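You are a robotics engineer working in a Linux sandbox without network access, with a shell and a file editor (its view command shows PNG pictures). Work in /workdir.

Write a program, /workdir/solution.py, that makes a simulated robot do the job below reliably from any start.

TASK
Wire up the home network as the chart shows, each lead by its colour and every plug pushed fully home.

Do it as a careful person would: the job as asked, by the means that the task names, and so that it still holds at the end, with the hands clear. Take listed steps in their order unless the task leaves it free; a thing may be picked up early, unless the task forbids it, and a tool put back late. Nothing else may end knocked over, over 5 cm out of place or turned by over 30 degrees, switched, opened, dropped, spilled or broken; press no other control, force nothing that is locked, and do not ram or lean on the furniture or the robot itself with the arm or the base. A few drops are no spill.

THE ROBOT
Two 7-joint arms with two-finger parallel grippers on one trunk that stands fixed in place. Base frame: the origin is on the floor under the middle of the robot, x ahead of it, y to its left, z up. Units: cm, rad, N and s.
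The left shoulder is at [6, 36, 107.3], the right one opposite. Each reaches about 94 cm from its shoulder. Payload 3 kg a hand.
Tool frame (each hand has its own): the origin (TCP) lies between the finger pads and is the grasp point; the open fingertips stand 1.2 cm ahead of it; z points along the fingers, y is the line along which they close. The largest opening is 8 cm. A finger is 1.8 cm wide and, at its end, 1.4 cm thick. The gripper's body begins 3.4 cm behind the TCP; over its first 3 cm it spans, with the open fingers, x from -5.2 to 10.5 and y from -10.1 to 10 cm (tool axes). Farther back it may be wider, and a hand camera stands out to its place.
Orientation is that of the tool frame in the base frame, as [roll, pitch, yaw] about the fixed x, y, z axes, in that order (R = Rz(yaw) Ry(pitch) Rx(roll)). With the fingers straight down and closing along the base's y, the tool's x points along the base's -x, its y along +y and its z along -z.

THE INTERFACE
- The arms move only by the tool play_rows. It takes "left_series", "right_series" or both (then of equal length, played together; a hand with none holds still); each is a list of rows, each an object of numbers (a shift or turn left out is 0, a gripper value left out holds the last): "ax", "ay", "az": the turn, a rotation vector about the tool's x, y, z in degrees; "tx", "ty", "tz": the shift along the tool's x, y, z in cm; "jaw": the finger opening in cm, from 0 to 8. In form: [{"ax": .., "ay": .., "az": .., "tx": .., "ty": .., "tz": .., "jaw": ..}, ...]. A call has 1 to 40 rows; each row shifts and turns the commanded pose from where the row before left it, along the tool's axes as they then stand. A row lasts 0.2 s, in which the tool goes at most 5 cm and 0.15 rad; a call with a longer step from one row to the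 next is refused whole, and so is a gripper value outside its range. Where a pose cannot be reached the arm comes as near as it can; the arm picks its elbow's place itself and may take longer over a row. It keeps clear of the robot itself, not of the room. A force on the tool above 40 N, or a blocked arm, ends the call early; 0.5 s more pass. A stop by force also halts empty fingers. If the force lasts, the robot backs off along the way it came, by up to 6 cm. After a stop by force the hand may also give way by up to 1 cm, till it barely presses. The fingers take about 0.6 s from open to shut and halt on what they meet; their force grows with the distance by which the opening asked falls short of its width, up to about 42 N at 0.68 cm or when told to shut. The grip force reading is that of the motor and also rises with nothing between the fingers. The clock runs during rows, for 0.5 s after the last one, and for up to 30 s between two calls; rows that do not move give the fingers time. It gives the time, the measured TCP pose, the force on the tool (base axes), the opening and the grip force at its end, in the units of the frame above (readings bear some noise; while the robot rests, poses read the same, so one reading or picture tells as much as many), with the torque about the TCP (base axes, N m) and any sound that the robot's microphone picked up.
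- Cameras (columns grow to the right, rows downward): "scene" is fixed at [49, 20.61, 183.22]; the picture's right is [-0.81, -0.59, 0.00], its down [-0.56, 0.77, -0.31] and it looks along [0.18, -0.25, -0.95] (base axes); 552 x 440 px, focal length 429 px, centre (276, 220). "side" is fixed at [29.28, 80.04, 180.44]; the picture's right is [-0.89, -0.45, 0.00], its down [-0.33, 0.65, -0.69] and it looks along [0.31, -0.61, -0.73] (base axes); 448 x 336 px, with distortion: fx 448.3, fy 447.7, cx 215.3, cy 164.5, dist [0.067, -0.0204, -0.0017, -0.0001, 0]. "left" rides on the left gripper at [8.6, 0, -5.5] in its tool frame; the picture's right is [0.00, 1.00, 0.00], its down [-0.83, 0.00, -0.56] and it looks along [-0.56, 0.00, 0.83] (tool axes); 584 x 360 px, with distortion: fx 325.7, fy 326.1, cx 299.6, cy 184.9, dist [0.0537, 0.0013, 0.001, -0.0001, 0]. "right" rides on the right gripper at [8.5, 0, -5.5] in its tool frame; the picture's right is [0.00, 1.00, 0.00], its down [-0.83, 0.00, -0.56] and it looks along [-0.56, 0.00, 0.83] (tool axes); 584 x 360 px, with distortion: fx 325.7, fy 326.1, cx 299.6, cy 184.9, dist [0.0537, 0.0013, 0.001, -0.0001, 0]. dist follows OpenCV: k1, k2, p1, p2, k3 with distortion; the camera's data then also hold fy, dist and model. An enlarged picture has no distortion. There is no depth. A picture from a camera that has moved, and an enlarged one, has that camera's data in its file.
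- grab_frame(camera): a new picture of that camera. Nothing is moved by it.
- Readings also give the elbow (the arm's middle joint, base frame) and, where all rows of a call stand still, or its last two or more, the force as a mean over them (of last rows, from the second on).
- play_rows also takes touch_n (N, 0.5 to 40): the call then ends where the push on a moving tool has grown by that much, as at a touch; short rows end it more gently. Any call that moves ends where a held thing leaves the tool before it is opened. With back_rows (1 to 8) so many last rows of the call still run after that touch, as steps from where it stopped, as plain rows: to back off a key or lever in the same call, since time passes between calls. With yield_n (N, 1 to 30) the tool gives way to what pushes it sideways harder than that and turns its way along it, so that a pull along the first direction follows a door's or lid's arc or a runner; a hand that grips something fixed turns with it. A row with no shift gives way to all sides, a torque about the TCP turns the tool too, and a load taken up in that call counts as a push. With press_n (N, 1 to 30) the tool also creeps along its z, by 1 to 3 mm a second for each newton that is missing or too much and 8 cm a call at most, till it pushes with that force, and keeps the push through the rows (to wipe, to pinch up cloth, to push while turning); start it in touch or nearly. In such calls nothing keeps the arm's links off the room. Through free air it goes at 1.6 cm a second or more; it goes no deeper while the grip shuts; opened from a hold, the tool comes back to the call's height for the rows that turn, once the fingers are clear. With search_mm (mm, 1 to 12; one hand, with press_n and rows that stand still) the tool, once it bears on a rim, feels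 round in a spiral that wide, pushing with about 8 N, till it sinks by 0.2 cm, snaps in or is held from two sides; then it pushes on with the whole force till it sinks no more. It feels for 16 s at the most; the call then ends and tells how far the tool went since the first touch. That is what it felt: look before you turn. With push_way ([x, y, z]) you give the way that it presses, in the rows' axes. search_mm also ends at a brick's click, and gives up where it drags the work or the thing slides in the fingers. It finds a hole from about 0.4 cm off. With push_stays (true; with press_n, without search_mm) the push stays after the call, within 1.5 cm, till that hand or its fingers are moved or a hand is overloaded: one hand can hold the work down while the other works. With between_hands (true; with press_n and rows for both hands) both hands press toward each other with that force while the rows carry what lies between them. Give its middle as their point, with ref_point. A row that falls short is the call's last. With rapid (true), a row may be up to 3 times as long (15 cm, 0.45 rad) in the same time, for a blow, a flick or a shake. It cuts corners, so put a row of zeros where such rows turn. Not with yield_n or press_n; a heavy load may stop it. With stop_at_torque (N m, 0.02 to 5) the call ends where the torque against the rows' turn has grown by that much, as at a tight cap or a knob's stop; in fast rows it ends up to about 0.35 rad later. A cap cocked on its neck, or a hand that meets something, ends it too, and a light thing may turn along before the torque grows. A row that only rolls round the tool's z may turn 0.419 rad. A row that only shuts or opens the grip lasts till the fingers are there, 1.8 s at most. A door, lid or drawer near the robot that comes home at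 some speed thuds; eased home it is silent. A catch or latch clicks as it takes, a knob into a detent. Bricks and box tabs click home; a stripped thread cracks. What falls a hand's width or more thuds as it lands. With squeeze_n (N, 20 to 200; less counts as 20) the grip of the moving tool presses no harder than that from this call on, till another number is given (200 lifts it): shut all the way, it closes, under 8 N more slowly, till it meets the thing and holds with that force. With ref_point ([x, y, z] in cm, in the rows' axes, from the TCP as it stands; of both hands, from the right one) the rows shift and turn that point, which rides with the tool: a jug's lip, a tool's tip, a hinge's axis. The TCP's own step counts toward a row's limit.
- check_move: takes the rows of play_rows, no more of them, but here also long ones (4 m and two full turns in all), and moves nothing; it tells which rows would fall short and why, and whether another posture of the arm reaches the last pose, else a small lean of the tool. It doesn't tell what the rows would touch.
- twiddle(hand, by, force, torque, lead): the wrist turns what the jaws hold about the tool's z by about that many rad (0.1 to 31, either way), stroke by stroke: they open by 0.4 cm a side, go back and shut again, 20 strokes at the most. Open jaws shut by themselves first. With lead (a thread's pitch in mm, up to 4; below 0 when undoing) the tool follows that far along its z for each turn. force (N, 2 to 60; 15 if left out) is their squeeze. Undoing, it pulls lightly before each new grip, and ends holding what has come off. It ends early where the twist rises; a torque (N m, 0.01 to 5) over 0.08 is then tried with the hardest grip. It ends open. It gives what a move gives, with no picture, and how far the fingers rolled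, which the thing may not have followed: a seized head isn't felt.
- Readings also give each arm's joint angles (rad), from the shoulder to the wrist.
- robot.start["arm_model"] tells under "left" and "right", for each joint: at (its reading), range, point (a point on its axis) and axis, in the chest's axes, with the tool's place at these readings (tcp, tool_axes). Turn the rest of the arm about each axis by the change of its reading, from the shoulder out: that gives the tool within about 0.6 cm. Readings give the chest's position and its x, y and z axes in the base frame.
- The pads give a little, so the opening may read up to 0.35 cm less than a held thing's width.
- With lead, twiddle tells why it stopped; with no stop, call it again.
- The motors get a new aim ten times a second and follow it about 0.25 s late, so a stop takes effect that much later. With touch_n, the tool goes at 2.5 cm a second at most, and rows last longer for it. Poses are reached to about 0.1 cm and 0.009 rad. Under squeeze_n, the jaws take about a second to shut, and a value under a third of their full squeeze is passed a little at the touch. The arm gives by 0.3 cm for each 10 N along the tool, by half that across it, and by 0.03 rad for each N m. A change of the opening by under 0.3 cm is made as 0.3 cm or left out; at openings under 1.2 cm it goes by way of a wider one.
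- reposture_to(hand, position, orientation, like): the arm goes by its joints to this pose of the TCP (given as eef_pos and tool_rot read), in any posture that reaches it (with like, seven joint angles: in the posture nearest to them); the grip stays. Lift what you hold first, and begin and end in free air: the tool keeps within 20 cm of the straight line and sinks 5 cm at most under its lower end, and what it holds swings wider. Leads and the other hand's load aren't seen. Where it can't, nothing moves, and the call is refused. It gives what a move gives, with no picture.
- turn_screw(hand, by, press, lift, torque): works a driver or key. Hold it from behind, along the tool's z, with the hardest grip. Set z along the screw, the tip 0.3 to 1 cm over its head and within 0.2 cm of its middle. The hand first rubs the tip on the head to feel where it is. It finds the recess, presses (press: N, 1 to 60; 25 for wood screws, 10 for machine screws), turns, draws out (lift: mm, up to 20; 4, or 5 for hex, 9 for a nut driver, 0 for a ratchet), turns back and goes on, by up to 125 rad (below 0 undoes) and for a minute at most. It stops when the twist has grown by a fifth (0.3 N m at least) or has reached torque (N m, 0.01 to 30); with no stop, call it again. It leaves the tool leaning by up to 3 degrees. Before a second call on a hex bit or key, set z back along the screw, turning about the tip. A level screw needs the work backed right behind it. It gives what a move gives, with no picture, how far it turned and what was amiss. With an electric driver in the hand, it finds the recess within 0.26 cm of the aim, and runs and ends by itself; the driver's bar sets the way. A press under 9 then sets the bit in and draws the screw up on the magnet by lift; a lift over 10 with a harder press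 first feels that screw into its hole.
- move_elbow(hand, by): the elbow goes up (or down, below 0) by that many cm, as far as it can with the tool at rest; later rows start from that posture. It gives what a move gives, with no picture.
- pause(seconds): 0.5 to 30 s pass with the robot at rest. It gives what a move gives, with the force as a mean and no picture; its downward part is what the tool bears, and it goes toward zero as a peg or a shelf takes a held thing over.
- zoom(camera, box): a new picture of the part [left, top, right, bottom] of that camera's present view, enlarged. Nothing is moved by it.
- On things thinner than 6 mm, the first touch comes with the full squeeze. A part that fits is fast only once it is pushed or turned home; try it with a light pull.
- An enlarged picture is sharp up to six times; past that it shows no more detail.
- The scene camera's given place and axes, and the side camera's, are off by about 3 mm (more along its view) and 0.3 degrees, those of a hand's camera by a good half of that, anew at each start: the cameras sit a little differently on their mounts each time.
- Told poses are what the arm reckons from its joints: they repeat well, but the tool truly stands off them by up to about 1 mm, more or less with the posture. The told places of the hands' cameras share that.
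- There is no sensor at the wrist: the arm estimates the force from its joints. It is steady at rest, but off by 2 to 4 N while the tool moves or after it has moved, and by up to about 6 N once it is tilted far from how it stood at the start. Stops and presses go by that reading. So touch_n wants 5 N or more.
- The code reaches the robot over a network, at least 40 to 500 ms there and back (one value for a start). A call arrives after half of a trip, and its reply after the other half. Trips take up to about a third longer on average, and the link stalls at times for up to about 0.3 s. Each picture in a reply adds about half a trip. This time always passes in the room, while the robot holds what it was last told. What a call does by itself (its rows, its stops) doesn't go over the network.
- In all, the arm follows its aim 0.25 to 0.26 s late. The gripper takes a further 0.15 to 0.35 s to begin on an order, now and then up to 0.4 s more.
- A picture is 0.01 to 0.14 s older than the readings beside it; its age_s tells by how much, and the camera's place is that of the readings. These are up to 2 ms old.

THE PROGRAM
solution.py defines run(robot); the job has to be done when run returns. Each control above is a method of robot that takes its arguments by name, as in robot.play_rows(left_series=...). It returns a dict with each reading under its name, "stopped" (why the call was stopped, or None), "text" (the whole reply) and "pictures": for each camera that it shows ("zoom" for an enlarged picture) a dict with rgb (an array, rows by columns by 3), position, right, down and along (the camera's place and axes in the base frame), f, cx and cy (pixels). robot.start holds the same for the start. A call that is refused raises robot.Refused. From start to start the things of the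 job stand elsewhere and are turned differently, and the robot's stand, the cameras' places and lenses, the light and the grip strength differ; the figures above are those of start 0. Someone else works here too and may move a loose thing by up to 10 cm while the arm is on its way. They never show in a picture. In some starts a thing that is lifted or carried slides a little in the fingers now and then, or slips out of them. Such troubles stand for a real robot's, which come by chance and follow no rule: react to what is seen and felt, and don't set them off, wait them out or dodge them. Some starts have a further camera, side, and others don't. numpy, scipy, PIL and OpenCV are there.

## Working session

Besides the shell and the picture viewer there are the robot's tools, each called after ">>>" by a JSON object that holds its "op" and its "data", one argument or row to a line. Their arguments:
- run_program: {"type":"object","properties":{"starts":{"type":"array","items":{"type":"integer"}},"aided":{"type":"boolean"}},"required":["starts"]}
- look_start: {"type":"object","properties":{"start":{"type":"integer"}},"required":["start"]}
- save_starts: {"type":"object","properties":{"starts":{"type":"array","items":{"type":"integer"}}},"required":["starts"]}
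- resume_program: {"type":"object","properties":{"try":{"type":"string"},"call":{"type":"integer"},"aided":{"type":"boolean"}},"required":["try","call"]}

Start 0 reads:
time_s: 0.0
left_eef_pos: [40.6, 6.08, 110.02]
left_tool_rot: [-3.141, 0.0, -3.141]
left_contact_force: [0.0, 0.0, 0.0]
left_torque: [0.0, 0.0, 0.0]
left_width: 8.0
left_grip_force: 0.1
left_joint angles: [0.562, -0.297, 0.14, 2.313, 0.045, 1.122, 0.675]
left_elbow: [4.2, 35.8, 139.9]
right_eef_pos: [47.95, -32.99, 108.92]
right_tool_rot: [3.141, 0.0, 3.141]
right_contact_force: [0.0, 0.0, 0.0]
right_torque: [0.0, 0.0, 0.0]
right_width: 8.0
right_grip_force: 0.0
right_joint angles: [-0.005, -0.403, 0.07, 2.442, 0.03, 1.103, 0.045]
right_elbow: [1.21, -35.39, 139.61]
chest position: [0.01, 0.0, 107.29]
chest axes: [[1.0, 0.0004, 0.0], [-0.0004, 1.0, 0.0], [0.0, 0.0, 1.0]]
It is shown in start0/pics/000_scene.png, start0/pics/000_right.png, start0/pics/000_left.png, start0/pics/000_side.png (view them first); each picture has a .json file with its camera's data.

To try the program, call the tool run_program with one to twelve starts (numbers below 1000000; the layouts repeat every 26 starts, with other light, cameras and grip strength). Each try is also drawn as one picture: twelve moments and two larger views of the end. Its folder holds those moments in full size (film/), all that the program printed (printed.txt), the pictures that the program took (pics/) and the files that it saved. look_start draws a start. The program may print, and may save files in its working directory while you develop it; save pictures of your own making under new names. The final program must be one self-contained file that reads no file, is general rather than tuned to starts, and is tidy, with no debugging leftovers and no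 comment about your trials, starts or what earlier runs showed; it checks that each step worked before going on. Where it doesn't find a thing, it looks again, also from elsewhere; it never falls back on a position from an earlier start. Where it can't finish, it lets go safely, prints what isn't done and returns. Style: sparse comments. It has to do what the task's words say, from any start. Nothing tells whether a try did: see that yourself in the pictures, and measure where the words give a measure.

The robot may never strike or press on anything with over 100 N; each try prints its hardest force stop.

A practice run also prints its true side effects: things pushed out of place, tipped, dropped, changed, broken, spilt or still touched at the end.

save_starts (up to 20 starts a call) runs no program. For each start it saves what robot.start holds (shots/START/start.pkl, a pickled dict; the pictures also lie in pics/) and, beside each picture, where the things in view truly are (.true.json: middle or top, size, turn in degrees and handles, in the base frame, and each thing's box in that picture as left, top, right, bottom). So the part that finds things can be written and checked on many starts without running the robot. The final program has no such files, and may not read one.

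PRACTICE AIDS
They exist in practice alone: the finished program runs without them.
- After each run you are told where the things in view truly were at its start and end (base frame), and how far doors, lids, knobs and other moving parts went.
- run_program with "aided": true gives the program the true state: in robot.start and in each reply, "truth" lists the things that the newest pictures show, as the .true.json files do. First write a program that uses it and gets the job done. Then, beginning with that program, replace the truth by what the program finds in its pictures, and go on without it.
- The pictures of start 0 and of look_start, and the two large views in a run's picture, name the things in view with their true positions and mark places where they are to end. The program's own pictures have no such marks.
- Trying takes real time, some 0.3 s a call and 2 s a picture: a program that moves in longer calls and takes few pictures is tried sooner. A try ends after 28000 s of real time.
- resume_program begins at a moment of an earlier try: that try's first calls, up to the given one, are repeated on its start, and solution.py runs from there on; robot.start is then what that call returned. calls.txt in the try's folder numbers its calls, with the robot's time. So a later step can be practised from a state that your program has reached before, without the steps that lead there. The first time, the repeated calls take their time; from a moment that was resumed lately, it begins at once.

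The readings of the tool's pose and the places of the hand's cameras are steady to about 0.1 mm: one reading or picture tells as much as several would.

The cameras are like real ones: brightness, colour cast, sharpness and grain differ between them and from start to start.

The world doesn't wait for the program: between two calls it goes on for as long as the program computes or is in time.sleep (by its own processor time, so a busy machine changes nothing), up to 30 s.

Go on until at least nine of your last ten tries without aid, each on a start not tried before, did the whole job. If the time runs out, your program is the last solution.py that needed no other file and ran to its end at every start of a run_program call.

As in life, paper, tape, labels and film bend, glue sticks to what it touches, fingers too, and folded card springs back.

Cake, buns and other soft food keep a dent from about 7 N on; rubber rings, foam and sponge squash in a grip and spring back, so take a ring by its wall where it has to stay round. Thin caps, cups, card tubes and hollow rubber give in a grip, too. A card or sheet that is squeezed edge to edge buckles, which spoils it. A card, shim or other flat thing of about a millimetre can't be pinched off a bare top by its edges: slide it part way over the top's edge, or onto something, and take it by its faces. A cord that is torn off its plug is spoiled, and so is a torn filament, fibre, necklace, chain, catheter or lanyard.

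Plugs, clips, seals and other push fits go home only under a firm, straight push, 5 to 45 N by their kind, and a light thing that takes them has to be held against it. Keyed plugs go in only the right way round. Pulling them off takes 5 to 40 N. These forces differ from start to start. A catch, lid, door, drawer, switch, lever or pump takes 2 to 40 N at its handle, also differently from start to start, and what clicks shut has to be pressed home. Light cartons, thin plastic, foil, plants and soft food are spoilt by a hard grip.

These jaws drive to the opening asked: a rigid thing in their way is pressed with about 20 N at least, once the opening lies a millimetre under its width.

```bash
cd /workdir; ls -laR . | head -50; for f in start0/pics/*.json; do echo $f; cat $f; echo; done; nproc; free -g; python3 -V; pip list 2>/dev/null
```

```text
.:
total 16
drwxr-xr-x  4 agent agent 4096 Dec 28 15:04 .
drwxr-xr-x 22 root  root  4096 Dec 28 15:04 ..
drwxr-xr-x  2 agent agent 4096 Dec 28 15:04 pics
drwxr-xr-x  3 agent agent 4096 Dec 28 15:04 start0

./pics:
total 8
drwxr-xr-x 2 agent agent 4096 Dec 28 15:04 .
drwxr-xr-x 4 agent agent 4096 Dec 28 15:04 ..

./start0:
total 12
drwxr-xr-x 3 agent agent 4096 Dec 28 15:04 .
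drwxr-xr-x 4 agent agent 4096 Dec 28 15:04 ..
drwxr-xr-x 2 agent agent 4096 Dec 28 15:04 pics

./start0/pics:
total 1224
drwxr-xr-x 2 agent agent   4096 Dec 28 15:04 .
drwxr-xr-x 3 agent agent   4096 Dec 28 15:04 ..
-rw-r--r-- 1 agent agent    270 Jan  1  1970 000_left.json
-rw-r--r-- 1 agent agent 340139 Jan  1  1970 000_left.png
-rw-r--r-- 1 agent agent    272 Jan  1  1970 000_right.json
-rw-r--r-- 1 agent agent 254537 Jan  1  1970 000_right.png
-rw-r--r-- 1 agent agent    196 Jan  1  1970 000_scene.json
-rw-r--r-- 1 agent agent 358903 Jan  1  1970 000_scene.png
-rw-r--r-- 1 agent agent    276 Jan  1  1970 000_side.json
-rw-r--r-- 1 agent agent 264848 Jan  1  1970 000_side.png
start0/pics/000_left.json
{"position": [32.05, 6.12, 115.44], "right": [-0.0004, 1.0, -0.002], "down": [0.8269, 0.0014, 0.5624], "along": [0.5624, -0.0015, -0.8269], "f": 325.7, "cx": 299.6, "cy": 184.9, "fy": 326.1, "dist": [0.0537, 0.0013, 0.001, -0.0001, 0], "model": "radial", "age_s": 0.057}
start0/pics/000_right.json
{"position": [39.5, -33.05, 114.48], "right": [-0.0012, 1.0, -0.0013], "down": [0.8275, 0.0016, 0.5615], "along": [0.5615, -0.0004, -0.8275], "f": 325.7, "cx": 299.6, "cy": 184.9, "fy": 326.1, "dist": [0.0537, 0.0013, 0.001, -0.0001, 0], "model": "radial", "age_s": 0.037}
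start0/pics/000_scene.json
{"position": [49.0, 20.61, 183.22], "right": [-0.8091, -0.5876, 0.0], "down": [-0.5585, 0.7689, -0.3112], "along": [0.1829, -0.2518, -0.9503], "f": 428.8, "cx": 276.0, "cy": 220.0, "age_s": 0.098}
start0/pics/000_side.json
{"position": [29.28, 80.04, 180.44], "right": [-0.8919, -0.4522, 0.0], "down": [-0.3289, 0.6487, -0.6863], "along": [0.3103, -0.6121, -0.7273], "f": 448.3, "cx": 215.3, "cy": 164.5, "fy": 447.7, "dist": [0.067, -0.0204, -0.0017, -0.0001, 0], "model": "radial", "age_s": 0.076}
2
               total        used        free      shared  buff/cache   available
Mem:               3           0           3           0           0           3
Swap:              0           0           0
Python 3.13.15
```

View /workdir/start0/pics/000_scene.png

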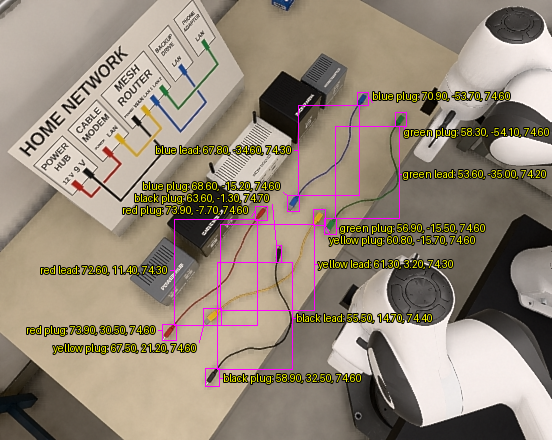

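View /workdir/start0/pics/000_right.png

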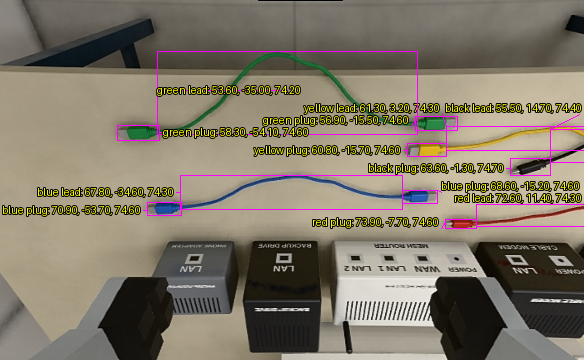

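View /workdir/start0/pics/000_left.png

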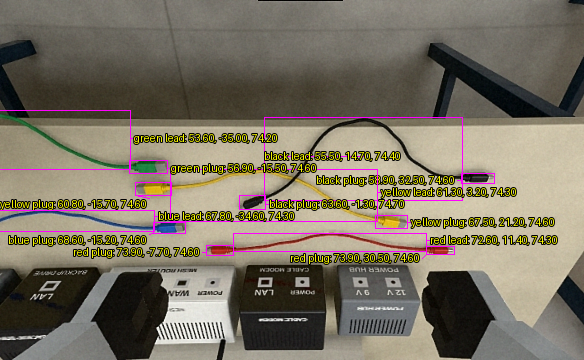

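View /workdir/start0/pics/000_side.png

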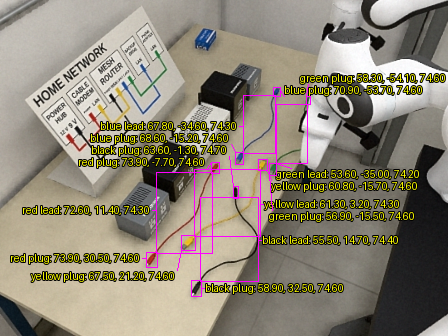

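>>> {"op": "save_starts", "data": {
  "starts": [0,1,2,3,4,5,6,7,8,9,10,11,12]
}}

```text
shots/0: start.pkl, pics/000_scene.true.json, pics/000_right.true.json, pics/000_left.true.json, pics/000_side.true.json
shots/1: start.pkl, pics/000_scene.true.json, pics/000_right.true.json, pics/000_left.true.json, pics/000_side.true.json
shots/2: start.pkl, pics/000_scene.true.json, pics/000_right.true.json, pics/000_left.true.json, pics/000_side.true.json
shots/3: start.pkl, pics/000_scene.true.json, pics/000_right.true.json, pics/000_left.true.json, pics/000_side.true.json
shots/4: start.pkl, pics/000_scene.true.json, pics/000_right.true.json, pics/000_left.true.json, pics/000_side.true.json
shots/5: start.pkl, pics/000_scene.true.json, pics/000_right.true.json, pics/000_left.true.json, pics/000_side.true.json
shots/6: start.pkl, pics/000_scene.true.json, pics/000_right.true.json, pics/000_left.true.json, pics/000_side.true.json
shots/7: start.pkl, pics/000_scene.true.json, pics/000_right.true.json, pics/000_left.true.json, pics/000_side.true.json
shots/8: start.pkl, pics/000_scene.true.json, pics/000_right.true.json, pics/000_left.true.json, pics/000_side.true.json
shots/9: start.pkl, pics/000_scene.true.json, pics/000_right.true.json, pics/000_left.true.json, pics/000_side.true.json
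shots/10: start.pkl, pics/000_scene.true.json, pics/000_right.true.json, pics/000_left.true.json, pics/000_side.true.json
shots/11: start.pkl, pics/000_scene.true.json, pics/000_right.true.json, pics/000_left.true.json, pics/000_side.true.json
shots/12: start.pkl, pics/000_scene.true.json, pics/000_right.true.json, pics/000_left.true.json, pics/000_side.true.json
```

```bash
cd /workdir; ls -R . | head -60; python3 -c "import cv2, scipy, numpy, PIL; print(cv2.__version__, scipy.__version__, numpy.__version__, PIL.__version__)"; python3 -c "import torch" ; python3 -c "import sklearn"; python3 -c "import matplotlib"; fc-list | head; which gcc g++ cc
```

```text
.:
pics
shots
start0

./pics:

./shots:
0
1
10
11
12
2
3
4
5
6
7
8
9

./shots/0:
pics
start.pkl

./shots/0/pics:
000_left.json
000_left.png
000_left.true.json
000_right.json
000_right.png
000_right.true.json
000_scene.json
000_scene.png
000_scene.true.json
000_side.json
000_side.png
000_side.true.json

./shots/1:
pics
start.pkl

./shots/1/pics:
000_left.json
000_left.png
000_left.true.json
000_right.json
000_right.png
000_right.true.json
000_scene.json
000_scene.png
000_scene.true.json
000_side.json
000_side.png
000_side.true.json

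./shots/10:
pics
4.12.0 1.16.1 2.3.5 12.3.0Traceback (most recent call last):
  File "<string>", line 1, in <module>
    import torch
ModuleNotFoundError: No module named 'torch'
Traceback (most recent call last):
  File "<string>", line 1, in <module>
    import sklearn
ModuleNotFoundError: No module named 'sklearn'
Traceback (most recent call last):
  File "<string>", line 1, in <module>
    import matplotlib
ModuleNotFoundError: No module named 'matplotlib'
bash: fc-list: command not found
which: no gcc in (/usr/local/sbin:/usr/local/bin:/usr/sbin:/usr/bin:/sbin:/bin)
which: no g++ in (/usr/local/sbin:/usr/local/bin:/usr/sbin:/usr/bin:/sbin:/bin)
which: no cc in (/usr/local/sbin:/usr/local/bin:/usr/sbin:/usr/bin:/sbin:/bin)
```

>>> {"op": "save_starts", "data": {
  "starts": [13,14,15,16,17,18,19,20,21,22,23,24,25]
}}

```text
shots/13: start.pkl, pics/000_scene.true.json, pics/000_right.true.json, pics/000_left.true.json, pics/000_side.true.json
shots/14: start.pkl, pics/000_scene.true.json, pics/000_right.true.json, pics/000_left.true.json, pics/000_side.true.json
shots/15: start.pkl, pics/000_scene.true.json, pics/000_right.true.json, pics/000_left.true.json, pics/000_side.true.json
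shots/16: start.pkl, pics/000_scene.true.json, pics/000_right.true.json, pics/000_left.true.json, pics/000_side.true.json
shots/17: start.pkl, pics/000_scene.true.json, pics/000_right.true.json, pics/000_left.true.json, pics/000_side.true.json
shots/18: start.pkl, pics/000_scene.true.json, pics/000_right.true.json, pics/000_left.true.json, pics/000_side.true.json
shots/19: start.pkl, pics/000_scene.true.json, pics/000_right.true.json, pics/000_left.true.json, pics/000_side.true.json
shots/20: start.pkl, pics/000_scene.true.json, pics/000_right.true.json, pics/000_left.true.json, pics/000_side.true.json
shots/21: start.pkl, pics/000_scene.true.json, pics/000_right.true.json, pics/000_left.true.json, pics/000_side.true.json
shots/22: start.pkl, pics/000_scene.true.json, pics/000_right.true.json, pics/000_left.true.json, pics/000_side.true.json
shots/23: start.pkl, pics/000_scene.true.json, pics/000_right.true.json, pics/000_left.true.json, pics/000_side.true.json
shots/24: start.pkl, pics/000_scene.true.json, pics/000_right.true.json, pics/000_left.true.json, pics/000_side.true.json
shots/25: start.pkl, pics/000_scene.true.json, pics/000_right.true.json, pics/000_left.true.json, pics/000_side.true.json
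```

```bash
cd /workdir; cat shots/0/pics/000_scene.true.json; echo; python3 -c "
import pickle
d=pickle.load(open('shots/0/start.pkl','rb'))
for k,v in d.items():
    if k=='pictures':
        for c,p in v.items(): print(c,{a:(b if a!='rgb' else b.shape) for a,b in p.items()})
    else: print(k,v)
"; find / -name "*.ttf" -o -name "*.otf" 2>/dev/null | head
```

```text
{"time_s": 0.0, "things": [{"name": "red lead", "centre": [72.6, 11.4, 74.3], "corners": [[73.9, 28.4, 74.6], [73.9, -5.6, 74.6], [73.9, -5.6, 74.6], [73.9, 28.4, 74.6]], "top_z": 74.6, "box": [174, 219, 257, 325]}, {"name": "red plug", "centre": [73.9, 30.5, 74.6], "size": [1.2, 1.2, 4.6], "yaw": 0.0, "tilt": 90, "foot_top_z": [74.0, 75.2], "box": [162, 324, 176, 340]}, {"name": "red plug", "centre": [73.9, -7.7, 74.6], "size": [1.2, 1.2, 4.6], "yaw": 180.0, "tilt": 90, "foot_top_z": [74.0, 75.2], "box": [255, 206, 267, 220]}, {"name": "black lead", "centre": [55.5, 14.7, 74.4], "corners": [[58.9, 30.3, 74.6], [62.6, 0.6, 74.8], [62.6, 0.6, 74.8], [58.9, 30.3, 74.6]], "top_z": 74.8, "box": [217, 262, 292, 369]}, {"name": "black plug", "centre": [58.9, 32.5, 74.6], "size": [1.2, 1.2, 4.6], "yaw": 1.0, "tilt": 90, "foot_top_z": [74.0, 75.2], "box": [205, 368, 219, 386]}, {"name": "black plug", "centre": [63.6, -1.3, 74.7], "size": [1.2, 1.2, 4.6], "yaw": -154.0, "tilt": 87, "foot_top_z": [74.0, 75.4], "box": [276, 245, 281, 262]}, {"name": "yellow lead", "centre": [61.3, 3.2, 74.3], "corners": [[60.7, -13.4, 74.6], [60.7, -13.4, 74.6], [67.1, 19.0, 74.6], [67.1, 19.0, 74.6]], "top_z": 74.6, "box": [220, 224, 314, 310]}, {"name": "yellow plug", "centre": [67.5, 21.2, 74.6], "size": [1.5, 1.2, 5.0], "yaw": -11.0, "tilt": 90, "foot_top_z": [74.0, 75.2], "box": [203, 308, 221, 325]}, {"name": "yellow plug", "centre":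 [60.8, -15.7, 74.6], "size": [1.5, 1.2, 5.0], "yaw": -178.0, "tilt": 90, "foot_top_z": [74.0, 75.2], "box": [313, 209, 325, 225]}, {"name": "blue lead", "centre": [67.8, -34.6, 74.3], "corners": [[68.8, -17.5, 74.6], [70.7, -51.4, 74.6], [70.7, -51.4, 74.6], [68.8, -17.5, 74.6]], "top_z": 74.6, "box": [298, 105, 359, 195]}, {"name": "blue plug", "centre": [68.6, -15.2, 74.6], "size": [1.5, 1.2, 5.0], "yaw": 3.0, "tilt": 90, "foot_top_z": [74.0, 75.2], "box": [287, 195, 299, 211]}, {"name": "blue plug", "centre": [70.9, -53.7, 74.6], "size": [1.5, 1.2, 5.0], "yaw": -177.0, "tilt": 90, "foot_top_z": [74.0, 75.2], "box": [357, 92, 368, 105]}, {"name": "green lead", "centre": [53.6, -35.0, 74.2], "corners": [[57.0, -17.8, 74.6], [58.2, -51.8, 74.6], [58.2, -51.8, 74.6], [57.0, -17.8, 74.6]], "top_z": 74.6, "box": [335, 126, 399, 218]}, {"name": "green plug", "centre": [56.9, -15.5, 74.6], "size": [1.5, 1.2, 5.0], "yaw": 2.0, "tilt": 90, "foot_top_z": [74.0, 75.2], "box": [324, 218, 336, 234]}, {"name": "green plug", "centre": [58.3, -54.1, 74.6], "size": [1.5, 1.2, 5.0], "yaw": -178.0, "tilt": 90, "foot_top_z": [74.0, 75.2], "box": [395, 112, 406, 126]}]}
stopped None
text time_s: 0.0
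left_eef_pos: [40.6, 6.08, 110.02]
left_tool_rot: [-3.141, 0.0, -3.141]
left_contact_force: [0.0, 0.0, 0.0]
left_torque: [0.0, 0.0, 0.0]
left_width: 8.0
left_grip_force: 0.1
left_joint angles: [0.562, -0.297, 0.14, 2.313, 0.045, 1.122, 0.675]
left_elbow: [4.2, 35.8, 139.9]
right_eef_pos: [47.95, -32.99, 108.92]
right_tool_rot: [3.141, 0.0, 3.141]
right_contact_force: [0.0, 0.0, 0.0]
right_torque: [0.0, 0.0, 0.0]
right_width: 8.0
right_grip_force: 0.0
right_joint angles: [-0.005, -0.403, 0.07, 2.442, 0.03, 1.103, 0.045]
right_elbow: [1.21, -35.39, 139.61]
chest position: [0.01, 0.0, 107.29]
chest axes: [[1.0, 0.0004, 0.0], [-0.0004, 1.0, 0.0], [0.0, 0.0, 1.0]]
time_s 0.0
left_eef_pos [40.6, 6.08, 110.02]
left_tool_rot [-3.141, 0.0, -3.141]
left_contact_force [0.0, 0.0, 0.0]
left_torque [0.0, 0.0, 0.0]
left_width 8.0
left_grip_force 0.1
left_joint angles [0.562, -0.297, 0.14, 2.313, 0.045, 1.122, 0.675]
left_elbow [4.2, 35.8, 139.9]
right_eef_pos [47.95, -32.99, 108.92]
right_tool_rot [3.141, 0.0, 3.141]
right_contact_force [0.0, 0.0, 0.0]
right_torque [0.0, 0.0, 0.0]
right_width 8.0
right_grip_force 0.0
right_joint angles [-0.005, -0.403, 0.07, 2.442, 0.03, 1.103, 0.045]
right_elbow [1.21, -35.39, 139.61]
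chest position [0.01, 0.0, 107.29]
chest axes [[1.0, 0.0004, 0.0], [-0.0004, 1.0, 0.0], [0.0, 0.0, 1.0]]
scene {'position': array([ 49.  ,  20.61, 183.22]), 'right': array([-0.8091, -0.5876,  0.    ]), 'down': array([-0.5585,  0.7689, -0.3112]), 'along': array([ 0.1829, -0.2518, -0.9503]), 'f': 428.8, 'cx': 276.0, 'cy': 220.0, 'age_s': 0.098, 'rgb': (440, 552, 3)}
right {'position': array([ 39.5 , -33.05, 114.48]), 'right': array([-0.0012,  1.    , -0.0013]), 'down': array([0.8275, 0.0016, 0.5615]), 'along': array([ 5.615e-01, -4.000e-04, -8.275e-01]), 'f': 325.7, 'cx': 299.6, 'cy': 184.9, 'fy': 326.1, 'dist': array([ 0.0537,  0.0013,  0.001 , -0.0001,  0.    ]), 'model': 'radial', 'age_s': 0.037, 'rgb': (360, 584, 3)}
left {'position': array([ 32.05,   6.12, 115.44]), 'right': array([-4.e-04,  1.e+00, -2.e-03]), 'down': array([0.8269, 0.0014, 0.5624]), 'along': array([ 0.5624, -0.0015, -0.8269]), 'f': 325.7, 'cx': 299.6, 'cy': 184.9, 'fy': 326.1, 'dist': array([ 0.0537,  0.0013,  0.001 , -0.0001,  0.    ]), 'model': 'radial', 'age_s': 0.057, 'rgb': (360, 584, 3)}
side {'position': array([ 29.28,  80.04, 180.44]), 'right': array([-0.8919, -0.4522,  0.    ]), 'down': array([-0.3289,  0.6487, -0.6863]), 'along': array([ 0.3103, -0.6121, -0.7273]), 'f': 448.3, 'cx': 215.3, 'cy': 164.5, 'fy': 447.7, 'dist': array([ 0.067 , -0.0204, -0.0017, -0.0001,  0.    ]), 'model': 'radial', 'age_s': 0.076, 'rgb': (336, 448, 3)}
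arm_model {'left': {'at': [0.56252, -0.29653, 0.13945, 2.31308, 0.0452, 1.12155, 0.67632], 'range': [[-2.86234, 2.86234], [-1.72788, 1.72788], [-2.86234, 2.86234], [0.10472, 3.03687], [-2.86234, 2.86234], [-0.57596, 3.12414], [-3.64774, 2.07694]], 'point': [[6.0, 36.0, 0.0], [6.0, 36.0, 0.0], [-1.81, 40.93, 30.22], [4.19, 35.79, 32.61], [33.73, 11.59, 23.4], [33.73, 11.59, 23.4], [40.6, 6.08, 12.71]], 'axis': [[0.0, 0.0, -1.0], [0.5334, 0.8459, 0.0], [0.2472, -0.1559, -0.9564], [0.6407, 0.7667, 0.0406], [-0.7028, 0.5643, 0.4332], [0.626, 0.7798, -0.0001], [-0.0008, 0.0008, 1.0]], 'slides': [False, False, False, False, False, False, False], 'tcp': [40.6, 6.07, 2.71], 'tool_axes': [[-1.0, 0.0002, -0.0008], [0.0002, 1.0, -0.0008], [0.0008, -0.0008, -1.0]]}, 'right': {'at': [-0.00454, -0.40247, 0.06964, 2.44102, 0.03054, 1.10252, 0.04555], 'range': [[-2.86234, 2.86234], [-1.72788, 1.72788], [-2.86234, 2.86234], [0.10472, 3.03687], [-2.86234, 2.86234], [-0.57596, 3.12414], [-3.64774, 2.07694]], 'point': [[6.0, -36.0, 0.0], [6.0, -36.0, 0.0], [-6.38, -35.94, 29.07], [1.2, -35.4, 32.3], [39.13, -33.42, 22.32], [39.13, -33.42, 22.32], [47.92, -33.01, 11.62]], 'axis': [[0.0, 0.0, 1.0], [0.0046, 1.0, 0.0], [-0.3917, 0.0018, 0.9201], [-0.0595, 0.9979, -0.0272], [0.8913, 0.0408, -0.4515], [-0.0457, 0.999, 0.0], [-0.0002, -0.0001, -1.0]], 'slides': [False, False, False, False, False, False, False], 'tcp': [47.92, -33.02, 1.62], 'tool_axes': [[-1.0, -0.0003, 0.0002], [-0.0003, 1.0, -0.0001], [-0.0002, -0.0001, -1.0]]}}
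```

```bash
cd /workdir; mkdir -p dev v; cat > dev/mont.py <<'E'
import sys,cv2,numpy as np
def mont(ims,cols,out=None,scale=1,labels=None):
    ims=[cv2.imread(i) if isinstance(i,str) else i for i in ims]
    ims=[cv2.cvtColor(i,cv2.COLOR_GRAY2BGR) if i.ndim==2 else i for i in ims]
    if scale!=1: ims=[cv2.resize(i,None,fx=scale,fy=scale,interpolation=cv2.INTER_AREA if scale<1 else cv2.INTER_CUBIC) for i in ims]
    h=max(i.shape[0] for i in ims);w=max(i.shape[1] for i in ims)
    rows=(len(ims)+cols-1)//cols
    M=np.zeros((rows*h,cols*w,3),np.uint8)
    for k,i in enumerate(ims):
        r,c=divmod(k,cols);M[r*h:r*h+i.shape[0],c*w:c*w+i.shape[1]]=i
        if labels: cv2.putText(M,str(labels[k]),(c*w+3,r*h+16),0,0.55,(0,255,255),2)
    if out: cv2.imwrite(out,M)
    return M
if __name__=='__main__':
    mont(sys.argv[4:],int(sys.argv[2]),sys.argv[1],float(sys.argv[3]),[a.split('/')[-1][:-4] for a in sys.argv[4:]])
E
cd dev; python3 -c "
from mont import *
for k in range(3):
    S=list(range(9*k,min(26,9*k+9)))
    mont([f'../shots/{s}/pics/000_scene.png' for s in S],3,f'../v/sc{k}.png',labels=S)
"; ls ../shots/*/pics/000_side.png | wc -l
```

```text
26
```

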